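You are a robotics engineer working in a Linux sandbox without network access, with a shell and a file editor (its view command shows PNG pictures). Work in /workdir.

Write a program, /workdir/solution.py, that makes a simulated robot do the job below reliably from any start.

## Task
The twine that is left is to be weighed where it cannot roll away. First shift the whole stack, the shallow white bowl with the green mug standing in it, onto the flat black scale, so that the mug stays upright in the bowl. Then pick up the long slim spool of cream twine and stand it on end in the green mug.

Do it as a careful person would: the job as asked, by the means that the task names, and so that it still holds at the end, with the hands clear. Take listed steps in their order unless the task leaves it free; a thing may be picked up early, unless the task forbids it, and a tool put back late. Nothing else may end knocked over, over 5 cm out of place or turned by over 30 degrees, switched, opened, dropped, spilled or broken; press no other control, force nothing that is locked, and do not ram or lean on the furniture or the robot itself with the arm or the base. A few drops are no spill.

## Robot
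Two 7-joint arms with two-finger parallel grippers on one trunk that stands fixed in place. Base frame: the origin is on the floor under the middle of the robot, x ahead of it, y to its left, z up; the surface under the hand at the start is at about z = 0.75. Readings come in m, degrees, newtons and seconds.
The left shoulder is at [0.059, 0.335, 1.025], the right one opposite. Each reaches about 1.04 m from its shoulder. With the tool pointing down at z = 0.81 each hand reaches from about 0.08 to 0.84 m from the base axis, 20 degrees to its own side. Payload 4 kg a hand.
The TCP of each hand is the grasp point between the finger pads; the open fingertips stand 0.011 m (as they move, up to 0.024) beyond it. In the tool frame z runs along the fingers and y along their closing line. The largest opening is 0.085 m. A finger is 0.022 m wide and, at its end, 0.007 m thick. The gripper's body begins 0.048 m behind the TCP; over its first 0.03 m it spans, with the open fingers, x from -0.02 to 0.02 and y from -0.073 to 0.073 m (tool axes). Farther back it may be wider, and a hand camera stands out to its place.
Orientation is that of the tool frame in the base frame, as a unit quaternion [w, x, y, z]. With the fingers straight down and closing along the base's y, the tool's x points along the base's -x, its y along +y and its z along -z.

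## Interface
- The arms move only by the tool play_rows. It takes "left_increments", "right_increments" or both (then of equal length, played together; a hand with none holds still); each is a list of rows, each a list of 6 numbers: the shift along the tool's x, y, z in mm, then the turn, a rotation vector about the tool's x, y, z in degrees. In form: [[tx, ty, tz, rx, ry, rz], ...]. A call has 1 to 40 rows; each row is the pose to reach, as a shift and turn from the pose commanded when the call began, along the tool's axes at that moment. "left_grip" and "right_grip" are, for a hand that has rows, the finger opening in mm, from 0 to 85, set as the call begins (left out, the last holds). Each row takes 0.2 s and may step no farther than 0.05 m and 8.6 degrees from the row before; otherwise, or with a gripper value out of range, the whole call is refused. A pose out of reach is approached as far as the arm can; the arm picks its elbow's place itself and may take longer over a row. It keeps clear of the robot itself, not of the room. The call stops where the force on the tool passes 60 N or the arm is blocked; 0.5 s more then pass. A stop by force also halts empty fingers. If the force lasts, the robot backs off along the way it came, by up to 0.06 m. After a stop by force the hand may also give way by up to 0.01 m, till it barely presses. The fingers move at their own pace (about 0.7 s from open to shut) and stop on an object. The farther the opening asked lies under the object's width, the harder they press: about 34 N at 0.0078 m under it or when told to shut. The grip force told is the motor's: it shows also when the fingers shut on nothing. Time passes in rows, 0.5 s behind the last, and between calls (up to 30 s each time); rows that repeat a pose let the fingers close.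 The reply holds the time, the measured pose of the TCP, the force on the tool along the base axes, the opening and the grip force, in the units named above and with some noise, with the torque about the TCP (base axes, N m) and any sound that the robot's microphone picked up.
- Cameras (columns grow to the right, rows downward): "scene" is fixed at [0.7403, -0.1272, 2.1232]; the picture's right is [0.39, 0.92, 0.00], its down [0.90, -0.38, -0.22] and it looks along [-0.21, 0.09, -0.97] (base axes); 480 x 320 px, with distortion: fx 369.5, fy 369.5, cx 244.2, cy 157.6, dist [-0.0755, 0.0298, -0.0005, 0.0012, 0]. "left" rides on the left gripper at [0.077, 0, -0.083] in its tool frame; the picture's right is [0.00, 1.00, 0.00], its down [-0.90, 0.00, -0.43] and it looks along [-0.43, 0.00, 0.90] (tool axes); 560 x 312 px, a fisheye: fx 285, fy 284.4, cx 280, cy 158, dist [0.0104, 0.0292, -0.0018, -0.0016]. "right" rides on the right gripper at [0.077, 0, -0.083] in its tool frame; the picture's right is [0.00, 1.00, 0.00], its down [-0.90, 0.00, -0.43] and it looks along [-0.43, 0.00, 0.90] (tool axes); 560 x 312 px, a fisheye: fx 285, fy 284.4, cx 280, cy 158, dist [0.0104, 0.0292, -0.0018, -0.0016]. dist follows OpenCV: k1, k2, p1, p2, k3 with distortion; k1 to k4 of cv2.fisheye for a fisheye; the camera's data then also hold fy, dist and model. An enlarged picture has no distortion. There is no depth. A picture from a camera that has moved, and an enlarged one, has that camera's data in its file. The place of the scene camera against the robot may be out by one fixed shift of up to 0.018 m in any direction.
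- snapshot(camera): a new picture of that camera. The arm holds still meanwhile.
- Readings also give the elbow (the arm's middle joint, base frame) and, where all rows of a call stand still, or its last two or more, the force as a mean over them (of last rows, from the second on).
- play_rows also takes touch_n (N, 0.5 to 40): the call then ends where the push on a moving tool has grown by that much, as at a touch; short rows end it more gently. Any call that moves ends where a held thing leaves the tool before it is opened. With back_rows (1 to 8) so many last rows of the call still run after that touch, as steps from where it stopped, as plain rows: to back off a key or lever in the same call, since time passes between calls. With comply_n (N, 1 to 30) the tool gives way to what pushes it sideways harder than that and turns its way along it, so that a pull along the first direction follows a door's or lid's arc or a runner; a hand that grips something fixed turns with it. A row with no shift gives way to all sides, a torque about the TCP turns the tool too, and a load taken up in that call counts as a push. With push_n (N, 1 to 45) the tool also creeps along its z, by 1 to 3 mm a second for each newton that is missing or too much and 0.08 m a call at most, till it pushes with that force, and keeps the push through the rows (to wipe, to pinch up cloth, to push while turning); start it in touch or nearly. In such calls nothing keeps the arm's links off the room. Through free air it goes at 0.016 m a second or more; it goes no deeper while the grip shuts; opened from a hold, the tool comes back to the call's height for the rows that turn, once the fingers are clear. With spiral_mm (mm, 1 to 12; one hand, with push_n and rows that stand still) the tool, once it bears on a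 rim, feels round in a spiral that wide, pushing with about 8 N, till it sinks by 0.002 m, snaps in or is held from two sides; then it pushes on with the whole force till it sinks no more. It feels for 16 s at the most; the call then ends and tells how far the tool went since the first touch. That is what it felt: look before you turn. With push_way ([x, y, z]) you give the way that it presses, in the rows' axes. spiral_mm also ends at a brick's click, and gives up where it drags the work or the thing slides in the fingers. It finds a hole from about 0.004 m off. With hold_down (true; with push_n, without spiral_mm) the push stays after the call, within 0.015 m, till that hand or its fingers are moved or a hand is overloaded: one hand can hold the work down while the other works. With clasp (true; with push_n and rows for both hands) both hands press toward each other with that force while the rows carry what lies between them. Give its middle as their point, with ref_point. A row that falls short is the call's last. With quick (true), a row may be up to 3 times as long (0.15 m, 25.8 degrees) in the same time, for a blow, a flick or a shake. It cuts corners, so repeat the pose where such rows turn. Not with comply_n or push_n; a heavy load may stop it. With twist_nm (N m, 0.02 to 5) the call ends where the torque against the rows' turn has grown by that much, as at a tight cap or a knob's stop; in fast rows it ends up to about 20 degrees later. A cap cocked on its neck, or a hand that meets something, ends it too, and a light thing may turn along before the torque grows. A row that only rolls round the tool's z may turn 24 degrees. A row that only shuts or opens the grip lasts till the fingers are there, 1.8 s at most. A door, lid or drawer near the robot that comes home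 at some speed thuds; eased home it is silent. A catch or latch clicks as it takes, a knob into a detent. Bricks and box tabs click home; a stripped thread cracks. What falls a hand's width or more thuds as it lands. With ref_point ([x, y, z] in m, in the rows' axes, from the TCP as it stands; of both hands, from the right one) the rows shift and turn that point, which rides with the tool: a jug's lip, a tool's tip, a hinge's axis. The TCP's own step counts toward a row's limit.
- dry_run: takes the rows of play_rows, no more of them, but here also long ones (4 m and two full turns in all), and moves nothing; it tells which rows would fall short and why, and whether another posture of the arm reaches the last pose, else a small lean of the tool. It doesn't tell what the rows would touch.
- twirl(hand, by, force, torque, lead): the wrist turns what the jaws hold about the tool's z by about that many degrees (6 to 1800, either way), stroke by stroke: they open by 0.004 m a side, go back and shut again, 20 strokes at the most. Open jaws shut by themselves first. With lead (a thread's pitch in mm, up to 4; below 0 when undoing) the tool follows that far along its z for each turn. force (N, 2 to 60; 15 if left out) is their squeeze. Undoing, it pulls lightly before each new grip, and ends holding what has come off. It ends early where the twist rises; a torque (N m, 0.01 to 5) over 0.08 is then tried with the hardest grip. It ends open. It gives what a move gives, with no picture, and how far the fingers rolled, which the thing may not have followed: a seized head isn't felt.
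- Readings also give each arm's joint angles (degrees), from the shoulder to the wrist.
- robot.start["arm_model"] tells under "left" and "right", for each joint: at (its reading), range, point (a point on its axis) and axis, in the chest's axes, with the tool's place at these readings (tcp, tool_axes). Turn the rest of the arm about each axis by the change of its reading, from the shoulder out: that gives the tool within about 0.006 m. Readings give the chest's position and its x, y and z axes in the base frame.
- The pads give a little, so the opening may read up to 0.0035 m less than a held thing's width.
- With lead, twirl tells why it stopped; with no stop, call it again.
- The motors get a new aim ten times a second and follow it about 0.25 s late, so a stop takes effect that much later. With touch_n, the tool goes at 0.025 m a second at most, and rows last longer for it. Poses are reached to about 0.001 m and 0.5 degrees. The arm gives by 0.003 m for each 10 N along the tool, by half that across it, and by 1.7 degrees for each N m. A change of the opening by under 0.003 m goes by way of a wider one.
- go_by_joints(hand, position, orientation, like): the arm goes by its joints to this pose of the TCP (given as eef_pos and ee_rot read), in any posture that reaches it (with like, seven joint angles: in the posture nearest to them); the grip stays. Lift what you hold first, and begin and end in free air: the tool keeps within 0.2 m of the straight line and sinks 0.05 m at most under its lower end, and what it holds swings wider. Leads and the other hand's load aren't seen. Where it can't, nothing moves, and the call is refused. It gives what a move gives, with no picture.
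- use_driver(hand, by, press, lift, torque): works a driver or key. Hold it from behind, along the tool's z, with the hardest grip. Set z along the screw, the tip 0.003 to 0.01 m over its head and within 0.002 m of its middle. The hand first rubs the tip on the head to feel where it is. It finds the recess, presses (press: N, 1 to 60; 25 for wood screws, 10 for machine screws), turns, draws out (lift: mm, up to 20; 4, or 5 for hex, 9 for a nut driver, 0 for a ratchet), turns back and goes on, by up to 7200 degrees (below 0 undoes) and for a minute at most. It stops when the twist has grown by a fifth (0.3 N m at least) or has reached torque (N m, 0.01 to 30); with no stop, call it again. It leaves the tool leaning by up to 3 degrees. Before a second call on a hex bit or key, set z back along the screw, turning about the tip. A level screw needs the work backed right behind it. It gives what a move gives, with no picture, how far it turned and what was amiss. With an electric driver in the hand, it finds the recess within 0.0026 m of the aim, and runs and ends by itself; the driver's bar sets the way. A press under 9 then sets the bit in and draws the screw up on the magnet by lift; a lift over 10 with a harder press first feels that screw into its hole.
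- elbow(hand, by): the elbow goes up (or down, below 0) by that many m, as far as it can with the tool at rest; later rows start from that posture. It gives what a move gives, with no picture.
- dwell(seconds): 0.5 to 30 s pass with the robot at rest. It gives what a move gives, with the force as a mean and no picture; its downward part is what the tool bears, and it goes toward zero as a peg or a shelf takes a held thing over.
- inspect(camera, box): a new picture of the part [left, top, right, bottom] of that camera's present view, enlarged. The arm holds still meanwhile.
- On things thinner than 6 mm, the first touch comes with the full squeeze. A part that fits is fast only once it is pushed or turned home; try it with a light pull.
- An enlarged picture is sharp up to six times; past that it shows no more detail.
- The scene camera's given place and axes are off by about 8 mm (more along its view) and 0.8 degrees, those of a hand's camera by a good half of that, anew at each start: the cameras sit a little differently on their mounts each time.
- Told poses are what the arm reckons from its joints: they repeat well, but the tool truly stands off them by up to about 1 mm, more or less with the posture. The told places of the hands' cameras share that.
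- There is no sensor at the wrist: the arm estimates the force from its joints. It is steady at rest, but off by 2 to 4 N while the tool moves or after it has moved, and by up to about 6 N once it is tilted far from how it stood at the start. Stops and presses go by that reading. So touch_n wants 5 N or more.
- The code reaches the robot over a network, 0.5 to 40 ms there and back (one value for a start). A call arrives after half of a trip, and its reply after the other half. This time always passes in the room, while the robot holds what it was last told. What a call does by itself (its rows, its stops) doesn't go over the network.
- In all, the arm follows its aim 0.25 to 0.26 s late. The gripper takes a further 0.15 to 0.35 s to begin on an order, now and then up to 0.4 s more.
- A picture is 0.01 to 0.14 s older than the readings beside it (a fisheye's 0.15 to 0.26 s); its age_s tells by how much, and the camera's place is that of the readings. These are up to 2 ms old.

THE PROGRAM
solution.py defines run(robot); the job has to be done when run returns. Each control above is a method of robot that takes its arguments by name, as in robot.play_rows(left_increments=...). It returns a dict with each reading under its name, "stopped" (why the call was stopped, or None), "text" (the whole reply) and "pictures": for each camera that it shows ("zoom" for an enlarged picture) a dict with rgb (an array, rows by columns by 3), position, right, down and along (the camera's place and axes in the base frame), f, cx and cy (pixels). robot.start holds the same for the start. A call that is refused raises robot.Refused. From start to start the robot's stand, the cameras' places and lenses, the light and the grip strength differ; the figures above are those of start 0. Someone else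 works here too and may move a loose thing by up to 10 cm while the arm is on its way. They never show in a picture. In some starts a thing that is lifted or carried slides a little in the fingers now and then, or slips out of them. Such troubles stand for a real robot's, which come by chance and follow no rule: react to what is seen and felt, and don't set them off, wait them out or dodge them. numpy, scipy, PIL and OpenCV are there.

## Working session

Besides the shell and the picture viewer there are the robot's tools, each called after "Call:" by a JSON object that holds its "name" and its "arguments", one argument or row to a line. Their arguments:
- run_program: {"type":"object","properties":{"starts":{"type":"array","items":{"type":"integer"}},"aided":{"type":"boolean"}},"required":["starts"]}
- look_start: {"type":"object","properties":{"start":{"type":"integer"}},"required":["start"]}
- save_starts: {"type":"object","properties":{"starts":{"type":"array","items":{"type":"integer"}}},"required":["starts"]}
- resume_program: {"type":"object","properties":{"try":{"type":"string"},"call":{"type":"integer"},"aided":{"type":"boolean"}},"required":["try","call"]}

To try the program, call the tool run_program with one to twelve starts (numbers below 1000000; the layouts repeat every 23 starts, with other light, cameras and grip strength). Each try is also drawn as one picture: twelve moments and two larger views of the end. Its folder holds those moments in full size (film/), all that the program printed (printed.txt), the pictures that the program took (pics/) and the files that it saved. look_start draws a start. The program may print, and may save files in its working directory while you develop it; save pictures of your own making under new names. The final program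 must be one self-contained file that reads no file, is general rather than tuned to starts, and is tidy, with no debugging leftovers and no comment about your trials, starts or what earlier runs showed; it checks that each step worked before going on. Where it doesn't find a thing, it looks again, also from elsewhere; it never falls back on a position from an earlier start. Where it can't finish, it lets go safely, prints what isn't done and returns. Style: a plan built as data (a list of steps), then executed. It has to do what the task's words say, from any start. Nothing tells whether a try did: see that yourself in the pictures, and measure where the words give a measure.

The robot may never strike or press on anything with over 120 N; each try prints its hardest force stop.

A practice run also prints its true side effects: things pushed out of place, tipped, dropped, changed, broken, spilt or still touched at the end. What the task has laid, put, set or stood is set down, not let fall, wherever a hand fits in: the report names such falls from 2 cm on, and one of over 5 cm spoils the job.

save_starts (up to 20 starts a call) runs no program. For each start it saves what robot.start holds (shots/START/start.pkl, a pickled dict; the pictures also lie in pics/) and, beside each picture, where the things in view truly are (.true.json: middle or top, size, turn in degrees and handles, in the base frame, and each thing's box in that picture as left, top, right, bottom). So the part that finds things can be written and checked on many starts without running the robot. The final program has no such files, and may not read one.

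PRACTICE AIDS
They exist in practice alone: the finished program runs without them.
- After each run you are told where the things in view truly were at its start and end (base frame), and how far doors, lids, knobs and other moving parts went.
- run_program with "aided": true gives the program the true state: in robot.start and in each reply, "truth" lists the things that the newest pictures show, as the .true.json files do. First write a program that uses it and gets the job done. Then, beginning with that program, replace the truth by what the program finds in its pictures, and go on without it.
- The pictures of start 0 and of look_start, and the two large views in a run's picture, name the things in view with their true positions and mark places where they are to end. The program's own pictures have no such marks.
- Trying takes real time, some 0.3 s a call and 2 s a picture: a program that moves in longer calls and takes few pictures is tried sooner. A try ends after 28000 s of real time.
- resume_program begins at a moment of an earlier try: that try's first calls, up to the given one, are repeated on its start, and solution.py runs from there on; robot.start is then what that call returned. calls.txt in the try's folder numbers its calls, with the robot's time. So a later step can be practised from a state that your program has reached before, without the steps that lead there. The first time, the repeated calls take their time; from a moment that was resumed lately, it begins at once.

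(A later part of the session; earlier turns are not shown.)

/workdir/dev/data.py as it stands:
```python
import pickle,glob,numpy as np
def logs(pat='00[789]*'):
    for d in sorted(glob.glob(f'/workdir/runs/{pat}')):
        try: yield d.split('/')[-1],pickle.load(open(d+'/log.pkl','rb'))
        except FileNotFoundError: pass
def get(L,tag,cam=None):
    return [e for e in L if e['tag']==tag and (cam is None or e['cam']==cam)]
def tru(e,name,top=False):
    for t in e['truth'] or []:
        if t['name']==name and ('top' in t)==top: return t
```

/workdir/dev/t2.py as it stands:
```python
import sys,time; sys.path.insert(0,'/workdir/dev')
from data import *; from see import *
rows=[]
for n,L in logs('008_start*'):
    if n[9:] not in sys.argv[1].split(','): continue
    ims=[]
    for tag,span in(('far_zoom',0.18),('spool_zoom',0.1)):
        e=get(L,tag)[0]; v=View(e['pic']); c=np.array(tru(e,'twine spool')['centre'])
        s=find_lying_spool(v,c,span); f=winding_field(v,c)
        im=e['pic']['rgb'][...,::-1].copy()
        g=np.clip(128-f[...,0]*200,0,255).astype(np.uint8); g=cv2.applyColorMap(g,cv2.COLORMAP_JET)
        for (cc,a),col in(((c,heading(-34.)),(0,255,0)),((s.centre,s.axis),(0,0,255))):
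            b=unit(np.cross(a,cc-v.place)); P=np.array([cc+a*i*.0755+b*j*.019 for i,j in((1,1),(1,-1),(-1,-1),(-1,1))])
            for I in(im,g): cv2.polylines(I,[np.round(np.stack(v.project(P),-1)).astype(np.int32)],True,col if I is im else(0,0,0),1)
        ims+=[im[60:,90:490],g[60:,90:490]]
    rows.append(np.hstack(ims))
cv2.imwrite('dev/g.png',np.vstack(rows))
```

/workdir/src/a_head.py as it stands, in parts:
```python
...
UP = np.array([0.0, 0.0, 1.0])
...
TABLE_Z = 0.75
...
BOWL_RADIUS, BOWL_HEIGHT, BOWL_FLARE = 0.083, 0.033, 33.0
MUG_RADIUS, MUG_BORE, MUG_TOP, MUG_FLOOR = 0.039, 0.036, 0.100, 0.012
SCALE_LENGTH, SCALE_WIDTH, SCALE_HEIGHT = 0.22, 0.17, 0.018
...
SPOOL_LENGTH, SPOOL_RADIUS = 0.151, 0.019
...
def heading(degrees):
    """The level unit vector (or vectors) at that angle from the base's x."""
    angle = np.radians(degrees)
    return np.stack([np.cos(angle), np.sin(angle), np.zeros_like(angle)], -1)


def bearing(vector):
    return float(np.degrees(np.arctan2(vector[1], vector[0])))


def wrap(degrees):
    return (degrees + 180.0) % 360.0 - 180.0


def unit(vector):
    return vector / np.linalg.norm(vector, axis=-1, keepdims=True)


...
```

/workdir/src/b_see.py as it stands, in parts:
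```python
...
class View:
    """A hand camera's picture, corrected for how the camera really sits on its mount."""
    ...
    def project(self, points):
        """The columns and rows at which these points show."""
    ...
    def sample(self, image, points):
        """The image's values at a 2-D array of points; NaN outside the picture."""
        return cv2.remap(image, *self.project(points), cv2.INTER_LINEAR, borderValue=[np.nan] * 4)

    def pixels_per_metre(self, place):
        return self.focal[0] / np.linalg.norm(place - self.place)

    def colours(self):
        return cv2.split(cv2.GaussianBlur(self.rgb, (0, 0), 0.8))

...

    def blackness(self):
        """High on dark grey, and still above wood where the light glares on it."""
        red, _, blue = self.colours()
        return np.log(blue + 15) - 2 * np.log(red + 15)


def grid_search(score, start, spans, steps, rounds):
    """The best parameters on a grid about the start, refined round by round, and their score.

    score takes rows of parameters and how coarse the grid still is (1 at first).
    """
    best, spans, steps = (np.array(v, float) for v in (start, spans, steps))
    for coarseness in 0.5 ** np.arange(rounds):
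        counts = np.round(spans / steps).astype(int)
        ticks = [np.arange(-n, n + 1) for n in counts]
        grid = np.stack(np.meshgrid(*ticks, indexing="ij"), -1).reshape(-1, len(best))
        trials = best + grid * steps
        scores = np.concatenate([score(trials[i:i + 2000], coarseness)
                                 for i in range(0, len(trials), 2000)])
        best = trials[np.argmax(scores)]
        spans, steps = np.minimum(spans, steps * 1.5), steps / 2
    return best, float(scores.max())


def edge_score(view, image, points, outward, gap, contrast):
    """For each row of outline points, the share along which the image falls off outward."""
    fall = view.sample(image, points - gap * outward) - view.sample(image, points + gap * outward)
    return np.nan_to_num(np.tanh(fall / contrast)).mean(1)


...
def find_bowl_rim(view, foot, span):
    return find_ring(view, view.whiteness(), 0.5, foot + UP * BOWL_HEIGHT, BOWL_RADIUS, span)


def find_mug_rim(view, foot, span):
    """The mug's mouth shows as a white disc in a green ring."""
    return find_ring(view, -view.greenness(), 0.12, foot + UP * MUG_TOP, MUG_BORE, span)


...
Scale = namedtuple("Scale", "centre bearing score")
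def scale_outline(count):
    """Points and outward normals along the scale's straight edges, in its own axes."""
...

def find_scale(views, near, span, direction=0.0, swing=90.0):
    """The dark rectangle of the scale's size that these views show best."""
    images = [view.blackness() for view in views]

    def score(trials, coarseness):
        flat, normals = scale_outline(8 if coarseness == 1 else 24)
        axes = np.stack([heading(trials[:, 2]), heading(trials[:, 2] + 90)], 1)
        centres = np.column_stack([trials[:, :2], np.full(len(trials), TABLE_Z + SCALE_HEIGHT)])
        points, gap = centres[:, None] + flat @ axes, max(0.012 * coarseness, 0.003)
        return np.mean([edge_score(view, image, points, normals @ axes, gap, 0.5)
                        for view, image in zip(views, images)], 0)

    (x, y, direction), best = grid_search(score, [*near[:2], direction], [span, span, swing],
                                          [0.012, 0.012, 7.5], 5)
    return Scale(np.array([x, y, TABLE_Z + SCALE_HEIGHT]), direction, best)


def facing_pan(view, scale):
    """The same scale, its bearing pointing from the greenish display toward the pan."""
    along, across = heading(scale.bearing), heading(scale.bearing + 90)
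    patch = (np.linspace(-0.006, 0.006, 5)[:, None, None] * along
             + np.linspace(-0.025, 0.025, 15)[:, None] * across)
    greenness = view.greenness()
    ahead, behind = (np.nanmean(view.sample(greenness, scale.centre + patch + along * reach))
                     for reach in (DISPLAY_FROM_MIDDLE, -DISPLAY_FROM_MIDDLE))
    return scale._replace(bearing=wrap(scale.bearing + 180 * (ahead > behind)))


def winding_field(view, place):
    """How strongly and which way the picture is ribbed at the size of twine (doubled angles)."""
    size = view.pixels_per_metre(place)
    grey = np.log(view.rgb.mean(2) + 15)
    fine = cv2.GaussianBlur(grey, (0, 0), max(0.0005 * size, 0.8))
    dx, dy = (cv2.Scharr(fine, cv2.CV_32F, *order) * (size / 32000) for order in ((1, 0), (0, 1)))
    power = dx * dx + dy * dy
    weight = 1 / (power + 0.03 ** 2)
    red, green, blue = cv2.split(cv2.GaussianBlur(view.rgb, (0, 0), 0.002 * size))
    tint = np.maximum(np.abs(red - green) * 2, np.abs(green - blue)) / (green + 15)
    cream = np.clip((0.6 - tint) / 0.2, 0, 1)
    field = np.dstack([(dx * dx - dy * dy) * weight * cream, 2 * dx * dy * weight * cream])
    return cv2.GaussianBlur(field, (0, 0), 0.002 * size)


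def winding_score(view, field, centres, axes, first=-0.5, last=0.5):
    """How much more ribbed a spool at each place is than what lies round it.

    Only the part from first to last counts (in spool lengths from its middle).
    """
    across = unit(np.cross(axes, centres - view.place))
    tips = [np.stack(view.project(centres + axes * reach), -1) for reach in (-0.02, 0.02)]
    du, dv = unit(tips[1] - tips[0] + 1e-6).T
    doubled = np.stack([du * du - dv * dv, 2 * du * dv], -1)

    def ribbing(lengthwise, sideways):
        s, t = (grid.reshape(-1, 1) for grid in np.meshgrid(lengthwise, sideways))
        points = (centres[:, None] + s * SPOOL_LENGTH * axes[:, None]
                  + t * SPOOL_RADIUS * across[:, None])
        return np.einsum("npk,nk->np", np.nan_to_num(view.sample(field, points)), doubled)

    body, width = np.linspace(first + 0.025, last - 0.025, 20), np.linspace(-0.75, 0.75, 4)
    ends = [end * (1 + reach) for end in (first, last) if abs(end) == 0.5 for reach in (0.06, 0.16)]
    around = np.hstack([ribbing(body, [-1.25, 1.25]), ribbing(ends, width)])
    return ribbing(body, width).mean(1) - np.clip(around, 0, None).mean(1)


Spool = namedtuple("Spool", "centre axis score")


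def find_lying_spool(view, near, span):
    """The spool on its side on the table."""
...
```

View /workdir/dev/g.png

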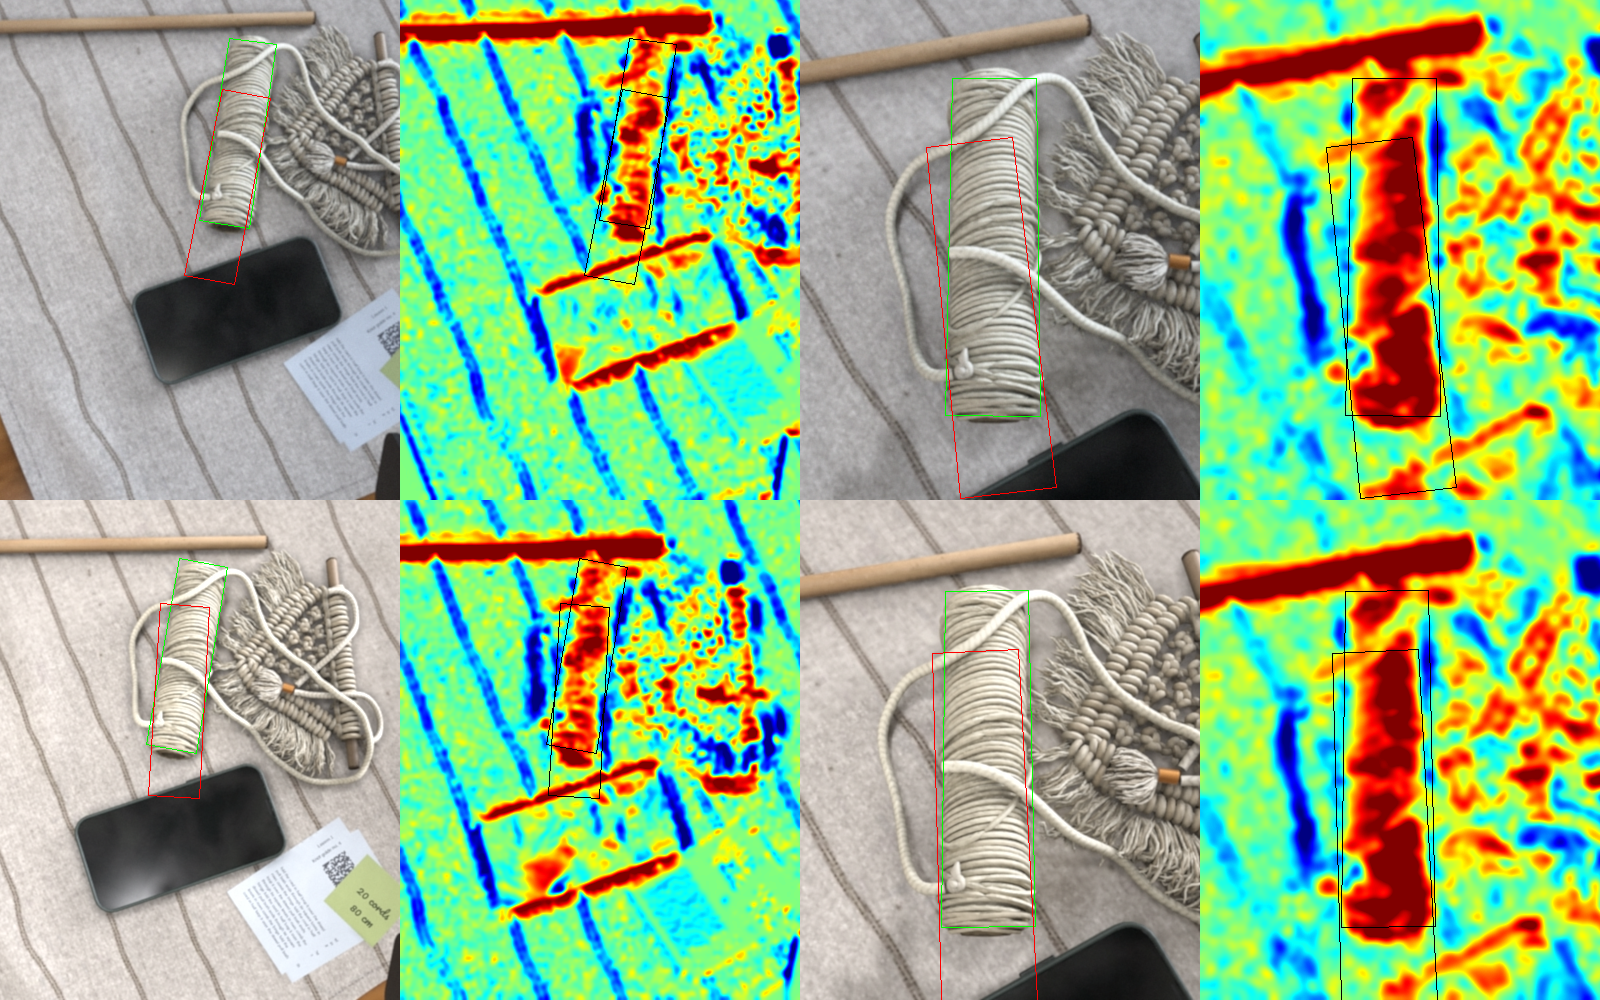

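```bash
cd /workdir && python - <<'E'
s=open('src/b_see.py').read()
i=s.index('def winding_field'); j=s.index('Spool = namedtuple')
s=s[:i]+'''def winding_field(view, place):
    """How strongly and which way (as doubled angles) the picture is ribbed like cream twine."""
    size = view.pixels_per_metre(place)

    def blur(image, metres):
        return cv2.GaussianBlur(image, (0, 0), max(metres * size, 0.7))

    grey = blur(np.log(view.rgb.mean(2) + 15), 0.0004)
    slope = cv2.Scharr(grey, cv2.CV_32F, 1, 0) + 1j * cv2.Scharr(grey, cv2.CV_32F, 0, 1)
    slope /= np.hypot(np.abs(slope), EPS * 32000 / size)
    # A lone edge slopes one way only, ribs slope both ways: take the local mean out.
    slope -= blur(slope.real, HP) + 1j * blur(slope.imag, HP)
    red, green, blue = cv2.split(blur(view.rgb, 0.002))
    tint = np.maximum(2 * np.abs(red - green), np.abs(green - blue)) / (green + 15)
    ribs = slope ** 2 * np.clip((0.6 - tint) / 0.2, 0, 1)
    return blur(np.dstack([ribs.real, ribs.imag]).astype(np.float32), 0.0015)

EPS=0.02;HP=0.0015;WA=0.5;TH=0.25
def winding_score(view, field, centres, axes, first=-0.5, last=0.5):
    """How much more ribbed a spool at each place is than what lies round it.

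    Only the part from first to last counts (in spool lengths from its middle).
    """
    across = unit(np.cross(axes, centres - view.place))
    frames = np.stack([axes * SPOOL_LENGTH, across * SPOOL_RADIUS,
                       np.cross(axes, across) * SPOOL_RADIUS], 1)

    def ribbing(lengthwise, sideways):
        s, t = (grid.ravel() for grid in np.meshgrid(lengthwise, sideways))
        bulge = np.sqrt(np.clip(1 - t * t, 0, None))
        points = centres[:, None] + np.column_stack([s, t, bulge]) @ frames
        wound = np.column_stack([0 * s, bulge + (bulge == 0), -t * (bulge > 0)]) @ frames
        (u0, v0), (u1, v1) = view.project(points), view.project(points + 0.1 * wound)
        doubled = 2 * np.arctan2(v1 - v0, u1 - u0)
        ribs = np.nan_to_num(view.sample(field, points))
        return np.tanh(-(ribs[..., 0] * np.cos(doubled) + ribs[..., 1] * np.sin(doubled)) / TH)

    body, width = np.linspace(first + 0.02, last - 0.02, 25), np.linspace(-0.8, 0.8, 5)
    ends = [end * (1 + reach) for end in (first, last) if abs(end) == 0.5 for reach in (0.06, 0.12)]
    around = np.hstack([ribbing(body, [-1.15, 1.15]), ribbing(ends, width)])
    return ribbing(body, width).mean(1) - WA*around.mean(1)


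'''+s[j:]
open('src/b_see.py','w').write(s)
E
cat src/a_head.py src/b_see.py > dev/see.py
cat > dev/t3.py <<'E'
import sys,time; sys.path.insert(0,'/workdir/dev')
from data import *; import see; from see import *
np.set_printoptions(precision=1,suppress=True,floatmode='fixed')
D=[]
for n,L in logs('00[78]*'):
    e=get(L,'bowl')[0]; v=View(e['pic']); b=np.array(tru(e,'bead dish')['centre']); b[2]=.75
    off=(find_bowl_rim(v,b,0.03).centre-b)*[1,1,0]
    D.append((n,off,[(get(L,t)[0],sp) for t,sp in(('far_zoom',0.16),('spool_zoom',0.06),('spool_pre_zoom',0.05))]))
def test(verbose=False):
    R=[]
    for n,off,es in D:
        r=[]
        for e,span in es:
            v=View(e['pic']); c=np.array(tru(e,'twine spool')['centre'])
            s=find_lying_spool(v,c+[-0.02,0.01,0],span); a=heading(-34.); d=(s.centre-c-off)*1000
            r+=[d@a,d@np.cross(UP,a),wrap(2*(bearing(s.axis)+34))/2,s.score*100]
        R.append(r)
        if verbose: print(n,np.array(r))
    R=np.array(R); print('mean',R.mean(0),'\n  sd',R.std(0))
if __name__=='__main__':
  for a in sys.argv[1:]:
    for kv in a.split(','):
        k,v=kv.split('='); setattr(see,k,float(v))
    print(a); test()
E
python dev/t3.py EPS=0.02 EPS=0.01 EPS=0.02,HP=0.001 HP=0.0015,WA=1; python dev/t2.py 10,2
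```

```text
EPS=0.02
mean [-6.3 -0.2  0.7 76.2 -2.5  0.1  1.6 86.4 -3.8 -0.0  2.8 85.9] 
  sd [3.0 2.3 0.6 5.6 1.8 0.9 0.4 3.3 2.7 1.4 1.1 1.8]
EPS=0.01
mean [-6.5 -0.2  0.7 77.8 -2.5  0.1  1.6 86.6 -4.0 -0.1  2.8 86.3] 
  sd [3.1 2.3 0.7 4.8 1.8 0.9 0.4 3.2 2.6 1.4 1.2 1.7]
EPS=0.02,HP=0.001
mean [-6.0 -0.2  0.8 63.1 -2.1  0.1  1.7 81.6 -3.8  0.0  2.9 78.9] 
  sd [3.2 2.2 0.5 8.1 1.4 0.9 0.3 3.0 2.3 1.3 0.9 2.4]
HP=0.0015,WA=1
mean [-6.4  0.3  1.2 80.5 -2.5  0.7  2.2 90.9 -3.7  0.3  3.6 91.3] 
  sd [3.2 2.3 0.9 6.1 1.9 0.8 0.6 4.4 2.7 1.1 0.6 2.3]
```

View /workdir/dev/g.png

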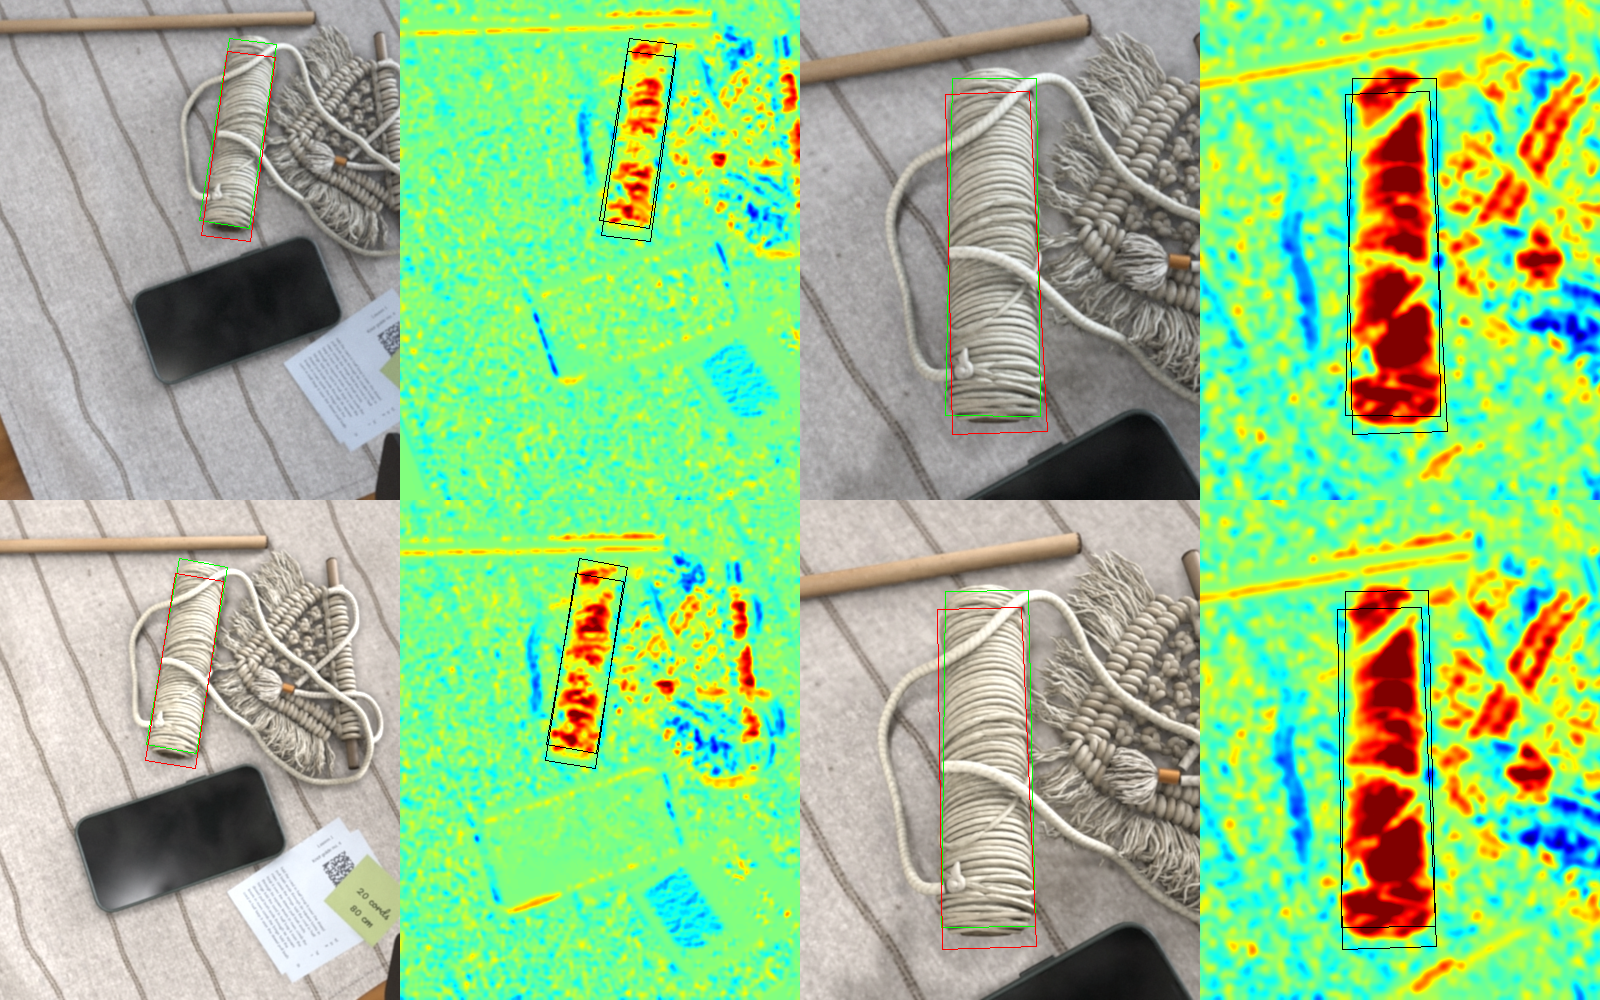

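```bash
cd /workdir && sed -i 's/EPS \* 32000/0.015 * 32000/; s/blur(slope.real, HP) + 1j \* blur(slope.imag, HP)/blur(slope.real, 0.0014) + 1j * blur(slope.imag, 0.0014)/; s/^EPS=0.02.*$//; s/ \/ TH)/ \/ 0.25)/; s/WA\*around/0.5 * around/' src/b_see.py && cat src/a_head.py src/b_see.py > dev/see.py && cat > dev/t4.py <<'E'
import sys,time; sys.path.insert(0,'/workdir/dev')
from data import *; from see import *
np.set_printoptions(precision=1,suppress=True,floatmode='fixed')
for n,L in logs('009*'):
    print(n)
    for tag,z in(('bowl_pre',.75),('bowl_near',.75),('bowl_left',.768)):
      out=tag.ljust(10)
      for e in get(L,tag):
        v=View(e['pic']); b=np.array(tru(e,'bead dish')['centre']); b[2]=z
        r=find_bowl_rim(v,b+[0.02,0.01,0],0.12); g=find_mug_rim(v,b+[0.02,0.01,0],0.12)
        out+=f" |{(r.centre-b)[:2]*1000} r{r.radius*1000:.1f} s{r.score:.2f} {(g.centre-b)[:2]*1000} r{g.radius*1000:.1f} s{g.score:.2f}"
      print(out)
    c=np.array(tru(get(L,'over')[0],'cord scale')['centre'])
    for tag in('bowl_held','bowl_half','bowl_over'):
        out=tag.ljust(10); V=[View(e['pic']) for e in get(L,tag)]
        for vs in(V[:1],V[1:],V):
            s=find_scale(vs,c+[0.01,0.02,0],0.12,0,25); out+=f" |{(s.centre-c)[:2]*1000} b{s.bearing:.1f} s{s.score:.2f}"
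        print(out)
E
python dev/t4.py
```

```text
009_start11
bowl_pre   |[-4.5 11.5] r79.5 s0.57 [-5.1 15.5] r34.6 s0.44 |[1.1 2.6] r82.4 s0.61 [0.9 2.1] r36.2 s0.35
bowl_near  |[-3.0 12.2] r77.6 s0.45 [-8.6 20.1] r38.2 s0.23 |[3.0 2.6] r80.8 s0.50 [5.7 0.8] r35.8 s0.33
bowl_left  |[-0.7  9.6] r80.4 s0.53 [68.5 27.8] r33.0 s0.23 |[0.4 1.5] r83.0 s0.57 [1.5 0.4] r35.8 s0.35
bowl_held  |[102.2 -79.8] b14.1 s0.01 |[-28.2 -37.8] b-7.5 s0.19 |[-28.2 -37.8] b-7.5 s0.10
bowl_half  |[-38.0 -95.5] b-19.7 s0.14 |[57.3 29.8] b-38.0 s0.14 |[-30.5 -97.0] b-30.5 s0.13
bowl_over  |[-6.5 11.0] b-1.9 s0.29 |[-83.0  25.2] b30.5 s0.29 |[-4.3  1.2] b3.8 s0.28
009_start3
bowl_pre   |[0.4 7.0] r82.8 s0.56 [-0.2  6.9] r37.0 s0.40 |[ 2.6 -5.2] r81.7 s0.62 [ 1.2 -4.3] r36.0 s0.34
bowl_near  |[0.7 8.5] r81.7 s0.42 [0.6 8.2] r36.7 s0.30 |[ 4.1 -5.2] r80.6 s0.52 [ 8.3 -7.0] r35.0 s0.33
bowl_left  |[2.2 5.9] r83.4 s0.51 [1.8 5.7] r36.8 s0.36 |[ 0.4 -5.9] r81.9 s0.58 [   7.9 -108.4] r34.9 s0.26
bowl_held  |[ 68.5 -83.5] b21.1 s0.01 |[-26.7 -60.3] b-0.9 s0.19 |[-26.7 -60.3] b-0.9 s0.09
bowl_half  |[ -50.7 -117.2] b-8.0 s0.12 |[-116.0 -103.8] b-18.8 s0.23 |[-111.5 -103.8] b-18.3 s0.13
bowl_over  |[-55.3 -63.3] b-2.8 s0.26 |[-3.5 -5.5] b3.8 s0.35 |[0.3 8.7] b-8.9 s0.21
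009_start7
bowl_pre   |[-4.5  1.1] r81.3 s0.61 [-75.9  42.1] r38.1 s0.24 |[-2.2 -1.1] r85.2 s0.59 [-6.4  2.0] r38.8 s0.37
bowl_near  |[-4.5  2.2] r79.9 s0.48 [-12.8   9.8] r39.0 s0.18 |[-4.1 -0.4] r86.0 s0.51 [-13.4   8.7] r38.8 s0.22
bowl_left  |[-3.7  3.3] r81.3 s0.59 [65.3 24.1] r33.3 s0.27 |[-2.6 -0.7] r85.0 s0.57 [-6.2  3.1] r38.9 s0.39
bowl_held  |[ 89.5 -71.5] b24.4 s0.01 |[-47.0 -24.3] b-2.3 s0.17 |[-47.0 -24.3] b-2.3 s0.09
bowl_half  |[34.8 -4.0] b-1.9 s0.23 |[46.8 38.8] b-27.2 s0.13 |[-127.3 -104.5] b-15.9 s0.13
bowl_over  |[-8.0  1.2] b1.4 s0.33 |[-44.0  87.5] b-26.7 s0.29 |[-5.0  1.2] b0.5 s0.31
009_start8
bowl_pre   |[0.4 7.4] r81.3 s0.62 [-79.6  37.8] r34.9 s0.22 |[ 4.4 -3.0] r83.7 s0.62 [ 2.0 -0.6] r38.0 s0.38
bowl_near  |[ 1.5 10.0] r79.1 s0.50 [138.8 -67.1] r37.3 s0.15 |[ 3.7 -2.2] r83.4 s0.54 [-2.7  2.4] r39.0 s0.29
bowl_left  |[2.6 6.7] r81.1 s0.59 [-32.9 -59.7] r38.7 s0.22 |[ 3.3 -3.0] r83.9 s0.58 [1.7 0.2] r37.6 s0.38
bowl_held  |[ 73.7 -44.5] b23.4 s0.01 |[-27.5 -40.0] b-1.9 s0.21 |[-27.5 -40.0] b-1.9 s0.11
bowl_half  |[ -44.0 -119.5] b-4.7 s0.12 |[ -61.2 -109.0] b-19.2 s0.23 |[-111.5  -89.5] b-20.2 s0.15
bowl_over  |[-40.3  20.0] b-10.3 s0.21 |[-57.5  60.5] b-4.7 s0.24 |[-70.3  14.0] b24.8 s0.17
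```

```bash
cd /workdir && python - <<'E'
s=open('src/b_see.py').read()
i=s.index('    def blackness'); j=s.index('def grid_search')
s=s[:i]+'''    def brownness(self):
        red, _, blue = self.colours()
        return np.log((red + 10) / (blue + 10))


'''+s[j:]
i=s.index('def find_scale'); j=s.index('def facing_pan')
s=s[:i]+'''def find_scale(views, near, span, direction=0.0, swing=90.0, hidden=None):
    """The grey rectangle of the scale's size that these views show best against the table.

    hidden gives for a view the mask of what is known to stand in front of the table.
    """
    images = [view.brownness() for view in views]
    if hidden:
        images = [np.where(hidden(view), np.nan, image) for view, image in zip(views, images)]

    def score(trials, coarseness):
        flat, normals = scale_outline(8 if coarseness == 1 else 24)
        axes = np.stack([heading(trials[:, 2]), heading(trials[:, 2] + 90)], 1)
        centres = np.column_stack([trials[:, :2], np.full(len(trials), TABLE_Z + SCALE_HEIGHT)])
        outline, gap = centres[:, None] + flat @ axes, max(0.012 * coarseness, 0.003)
        inside = centres[:, None] + 0.75 * flat @ axes
        return np.mean([edge_score(view, image, outline, -normals @ axes, gap, 0.4)
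                        - (view.sample(image, inside) > 0.5).mean(1)
                        for view, image in zip(views, images)], 0)

    (x, y, direction), best = grid_search(score, [*near[:2], direction], [span, span, swing],
                                          [0.012, 0.012, 7.5], 5)
    return Scale(np.array([x, y, TABLE_Z + SCALE_HEIGHT]), direction, best)


def stack_mask(view, foot):
    """Where the stack and the fingers that hold it show in this view."""
    mask = np.zeros(view.rgb.shape[:2], np.uint8)
    mask[int(0.65 * len(mask)):] = 1
    circle = heading(np.arange(0, 360, 15.0))
    for radius, height in ((BOWL_RADIUS, BOWL_HEIGHT), (MUG_RADIUS, MUG_TOP)):
        solid = np.vstack([foot + circle * radius * 0.8, foot + UP * height + circle * radius])
        hull = cv2.convexHull(np.column_stack(view.project(solid)).astype(np.int32))
        cv2.fillConvexPoly(mask, hull, 1)
    return cv2.dilate(mask, np.ones((15, 15), np.uint8)) > 0


'''+s[j:]
open('src/b_see.py','w').write(s)
E
cat src/a_head.py src/b_see.py > dev/see.py; cat > dev/t4.py <<'E'
import sys,time; sys.path.insert(0,'/workdir/dev')
from data import *; from see import *
np.set_printoptions(precision=1,suppress=True,floatmode='fixed')
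ims=[]
for n,L in logs('009*'):
    print(n)
    c=np.array(tru(get(L,'over')[0],'cord scale')['centre'])
    for tag in('bowl_half','bowl_over'):
        out=tag.ljust(10); V=[View(e['pic']) for e in get(L,tag)]
        b=np.array(tru(get(L,tag)[0],'bead dish')['centre'])-UP*0.017
        for vs in(V[:1],V[1:],V):
            s=find_scale(vs,c+[0.01,0.02,0],0.12,0,25,lambda v:stack_mask(v,b)); out+=f" |{(s.centre-c)[:2]*1000} b{s.bearing:.1f} s{s.score:.2f}"
        print(out)
    for v in V:
        g=cv2.applyColorMap(np.clip(v.brownness()*160+40,0,255).astype(np.uint8),cv2.COLORMAP_JET); m=stack_mask(v,b); g[m]//=3
        for u in np.column_stack(v.project(c+UP*.009+np.c_[scale_outline(20)[0],np.zeros(80)])): cv2.circle(g,tuple(u.astype(int)),2,(255,255,255),-1)
        ims.append(cv2.resize(g,None,fx=.7,fy=.7))
cv2.imwrite('dev/g.png',np.vstack([np.hstack(ims[:4]),np.hstack(ims[4:])]))
for n,L in logs('00[78]*'):
    out=n[4:].ljust(8)
    for tag,near,span in(('over',[0.45,0,0.75],0.35),('scale',[0.43,0.2,0.75],0.12),('stack',[0.43,0.2,0.75],0.12)):
        if not get(L,tag): continue
        e=get(L,tag)[0]; v=View(e['pic']); c=np.array(tru(e,'cord scale')['centre'])
        s=find_scale([v],near,span); s=facing_pan(v,s)
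        out+=f" |{(s.centre-c)[:2]*1000} b{s.bearing:.1f} s{s.score:.2f}"
    print(out)
E
python dev/t4.py
```

```text
009_start11
bowl_half  |[-2.0  2.0] b-0.9 s0.11 |[-10.3  -8.5] b0.5 s0.09 |[-10.2   1.3] b-0.5 s0.08
bowl_over  |[-6.5  5.7] b0.5 s0.19 |[-5.0  2.0] b2.8 s0.26 |[-5.0  2.8] b1.9 s0.22
009_start3
bowl_half  |[33.3  3.5] b-2.8 s0.11 |[ -9.5 -16.0] b0.5 s0.07 |[-26.7   2.8] b0.0 s0.06
bowl_over  |[-0.5  4.2] b-0.5 s0.18 |[-4.2 -3.2] b2.8 s0.27 |[-2.0  4.3] b-1.9 s0.18
009_start7
bowl_half  |[78.2 -3.3] b-0.5 s0.11 |[-3.5  0.5] b-3.8 s0.08 |[-2.0 -1.0] b-3.3 s0.09
bowl_over  |[-6.5 -4.0] b3.8 s0.21 |[-2.7 -1.8] b1.4 s0.29 |[-4.3 -2.5] b1.4 s0.22
009_start8
bowl_half  |[-17.0   2.8] b-1.9 s0.11 |[12.2 -7.8] b-0.5 s0.08 |[-10.2  -0.3] b0.0 s0.09
bowl_over  |[-1.2  4.2] b0.0 s0.16 |[ 1.7 -4.8] b1.9 s0.24 |[ 1.0 -0.3] b1.4 s0.18
start1   |[ 2.8 -3.3] b-0.5 s0.79 |[-0.8 -0.5] b-0.9 s0.72 |[ 0.7 -1.3] b-0.9 s0.65
start10  |[-2.5 -1.8] b0.5 s0.80 |[-3.0  1.8] b0.0 s0.77 |[-1.5  1.0] b-180.0 s0.69
start11  |[1.3 2.3] b-0.5 s0.69 |[0.7 5.0] b-0.5 s0.69 |[1.5 5.0] b-0.5 s0.65
start12  |[ 1.2 -0.5] b-0.9 s0.57 |[3.7 4.5] b0.0 s0.57 |[-0.0  2.3] b-0.5 s0.51
start13  |[5.0 4.3] b0.5 s0.81 |[5.2 4.0] b0.5 s0.87 |[4.5 5.5] b0.0 s0.74
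start2   |[-1.8  0.0] b-0.5 s0.72 |[-3.0  2.0] b0.0 s0.81 |[-2.3  1.3] b-0.5 s0.71
start3   |[6.5 1.0] b-0.5 s0.68 |[3.0 2.3] b-0.5 s0.88 |[4.5 2.3] b-0.5 s0.76
start4   |[  7.3 -10.0] b-0.9 s0.76 |[ 4.5 -6.5] b-0.9 s0.72 |[ 5.2 -7.3] b-1.4 s0.67
start5   |[-1.8  0.8] b-0.5 s0.76 |[-3.7  3.5] b0.0 s0.85 |[-3.0  2.0] b-0.5 s0.73
start6   |[-3.2 -8.0] b-0.9 s0.68 |[-4.5 -5.3] b-0.5 s0.83 |[-3.8 -6.0] b-0.9 s0.73
start7   |[-2.5 -4.8] b0.0 s0.72 |[-3.0 -1.3] b0.0 s0.65 |[-3.8 -0.5] b0.0 s0.58
start8   |[ 5.0 -0.8] b0.0 s0.73 |[3.7 1.3] b0.0 s0.81 |[3.7 0.5] b-0.5 s0.71
start9   |[2.7 4.0] b0.5 s0.71 |[3.7 6.0] b0.5 s0.89 |[4.5 4.5] b0.5 s0.73
```

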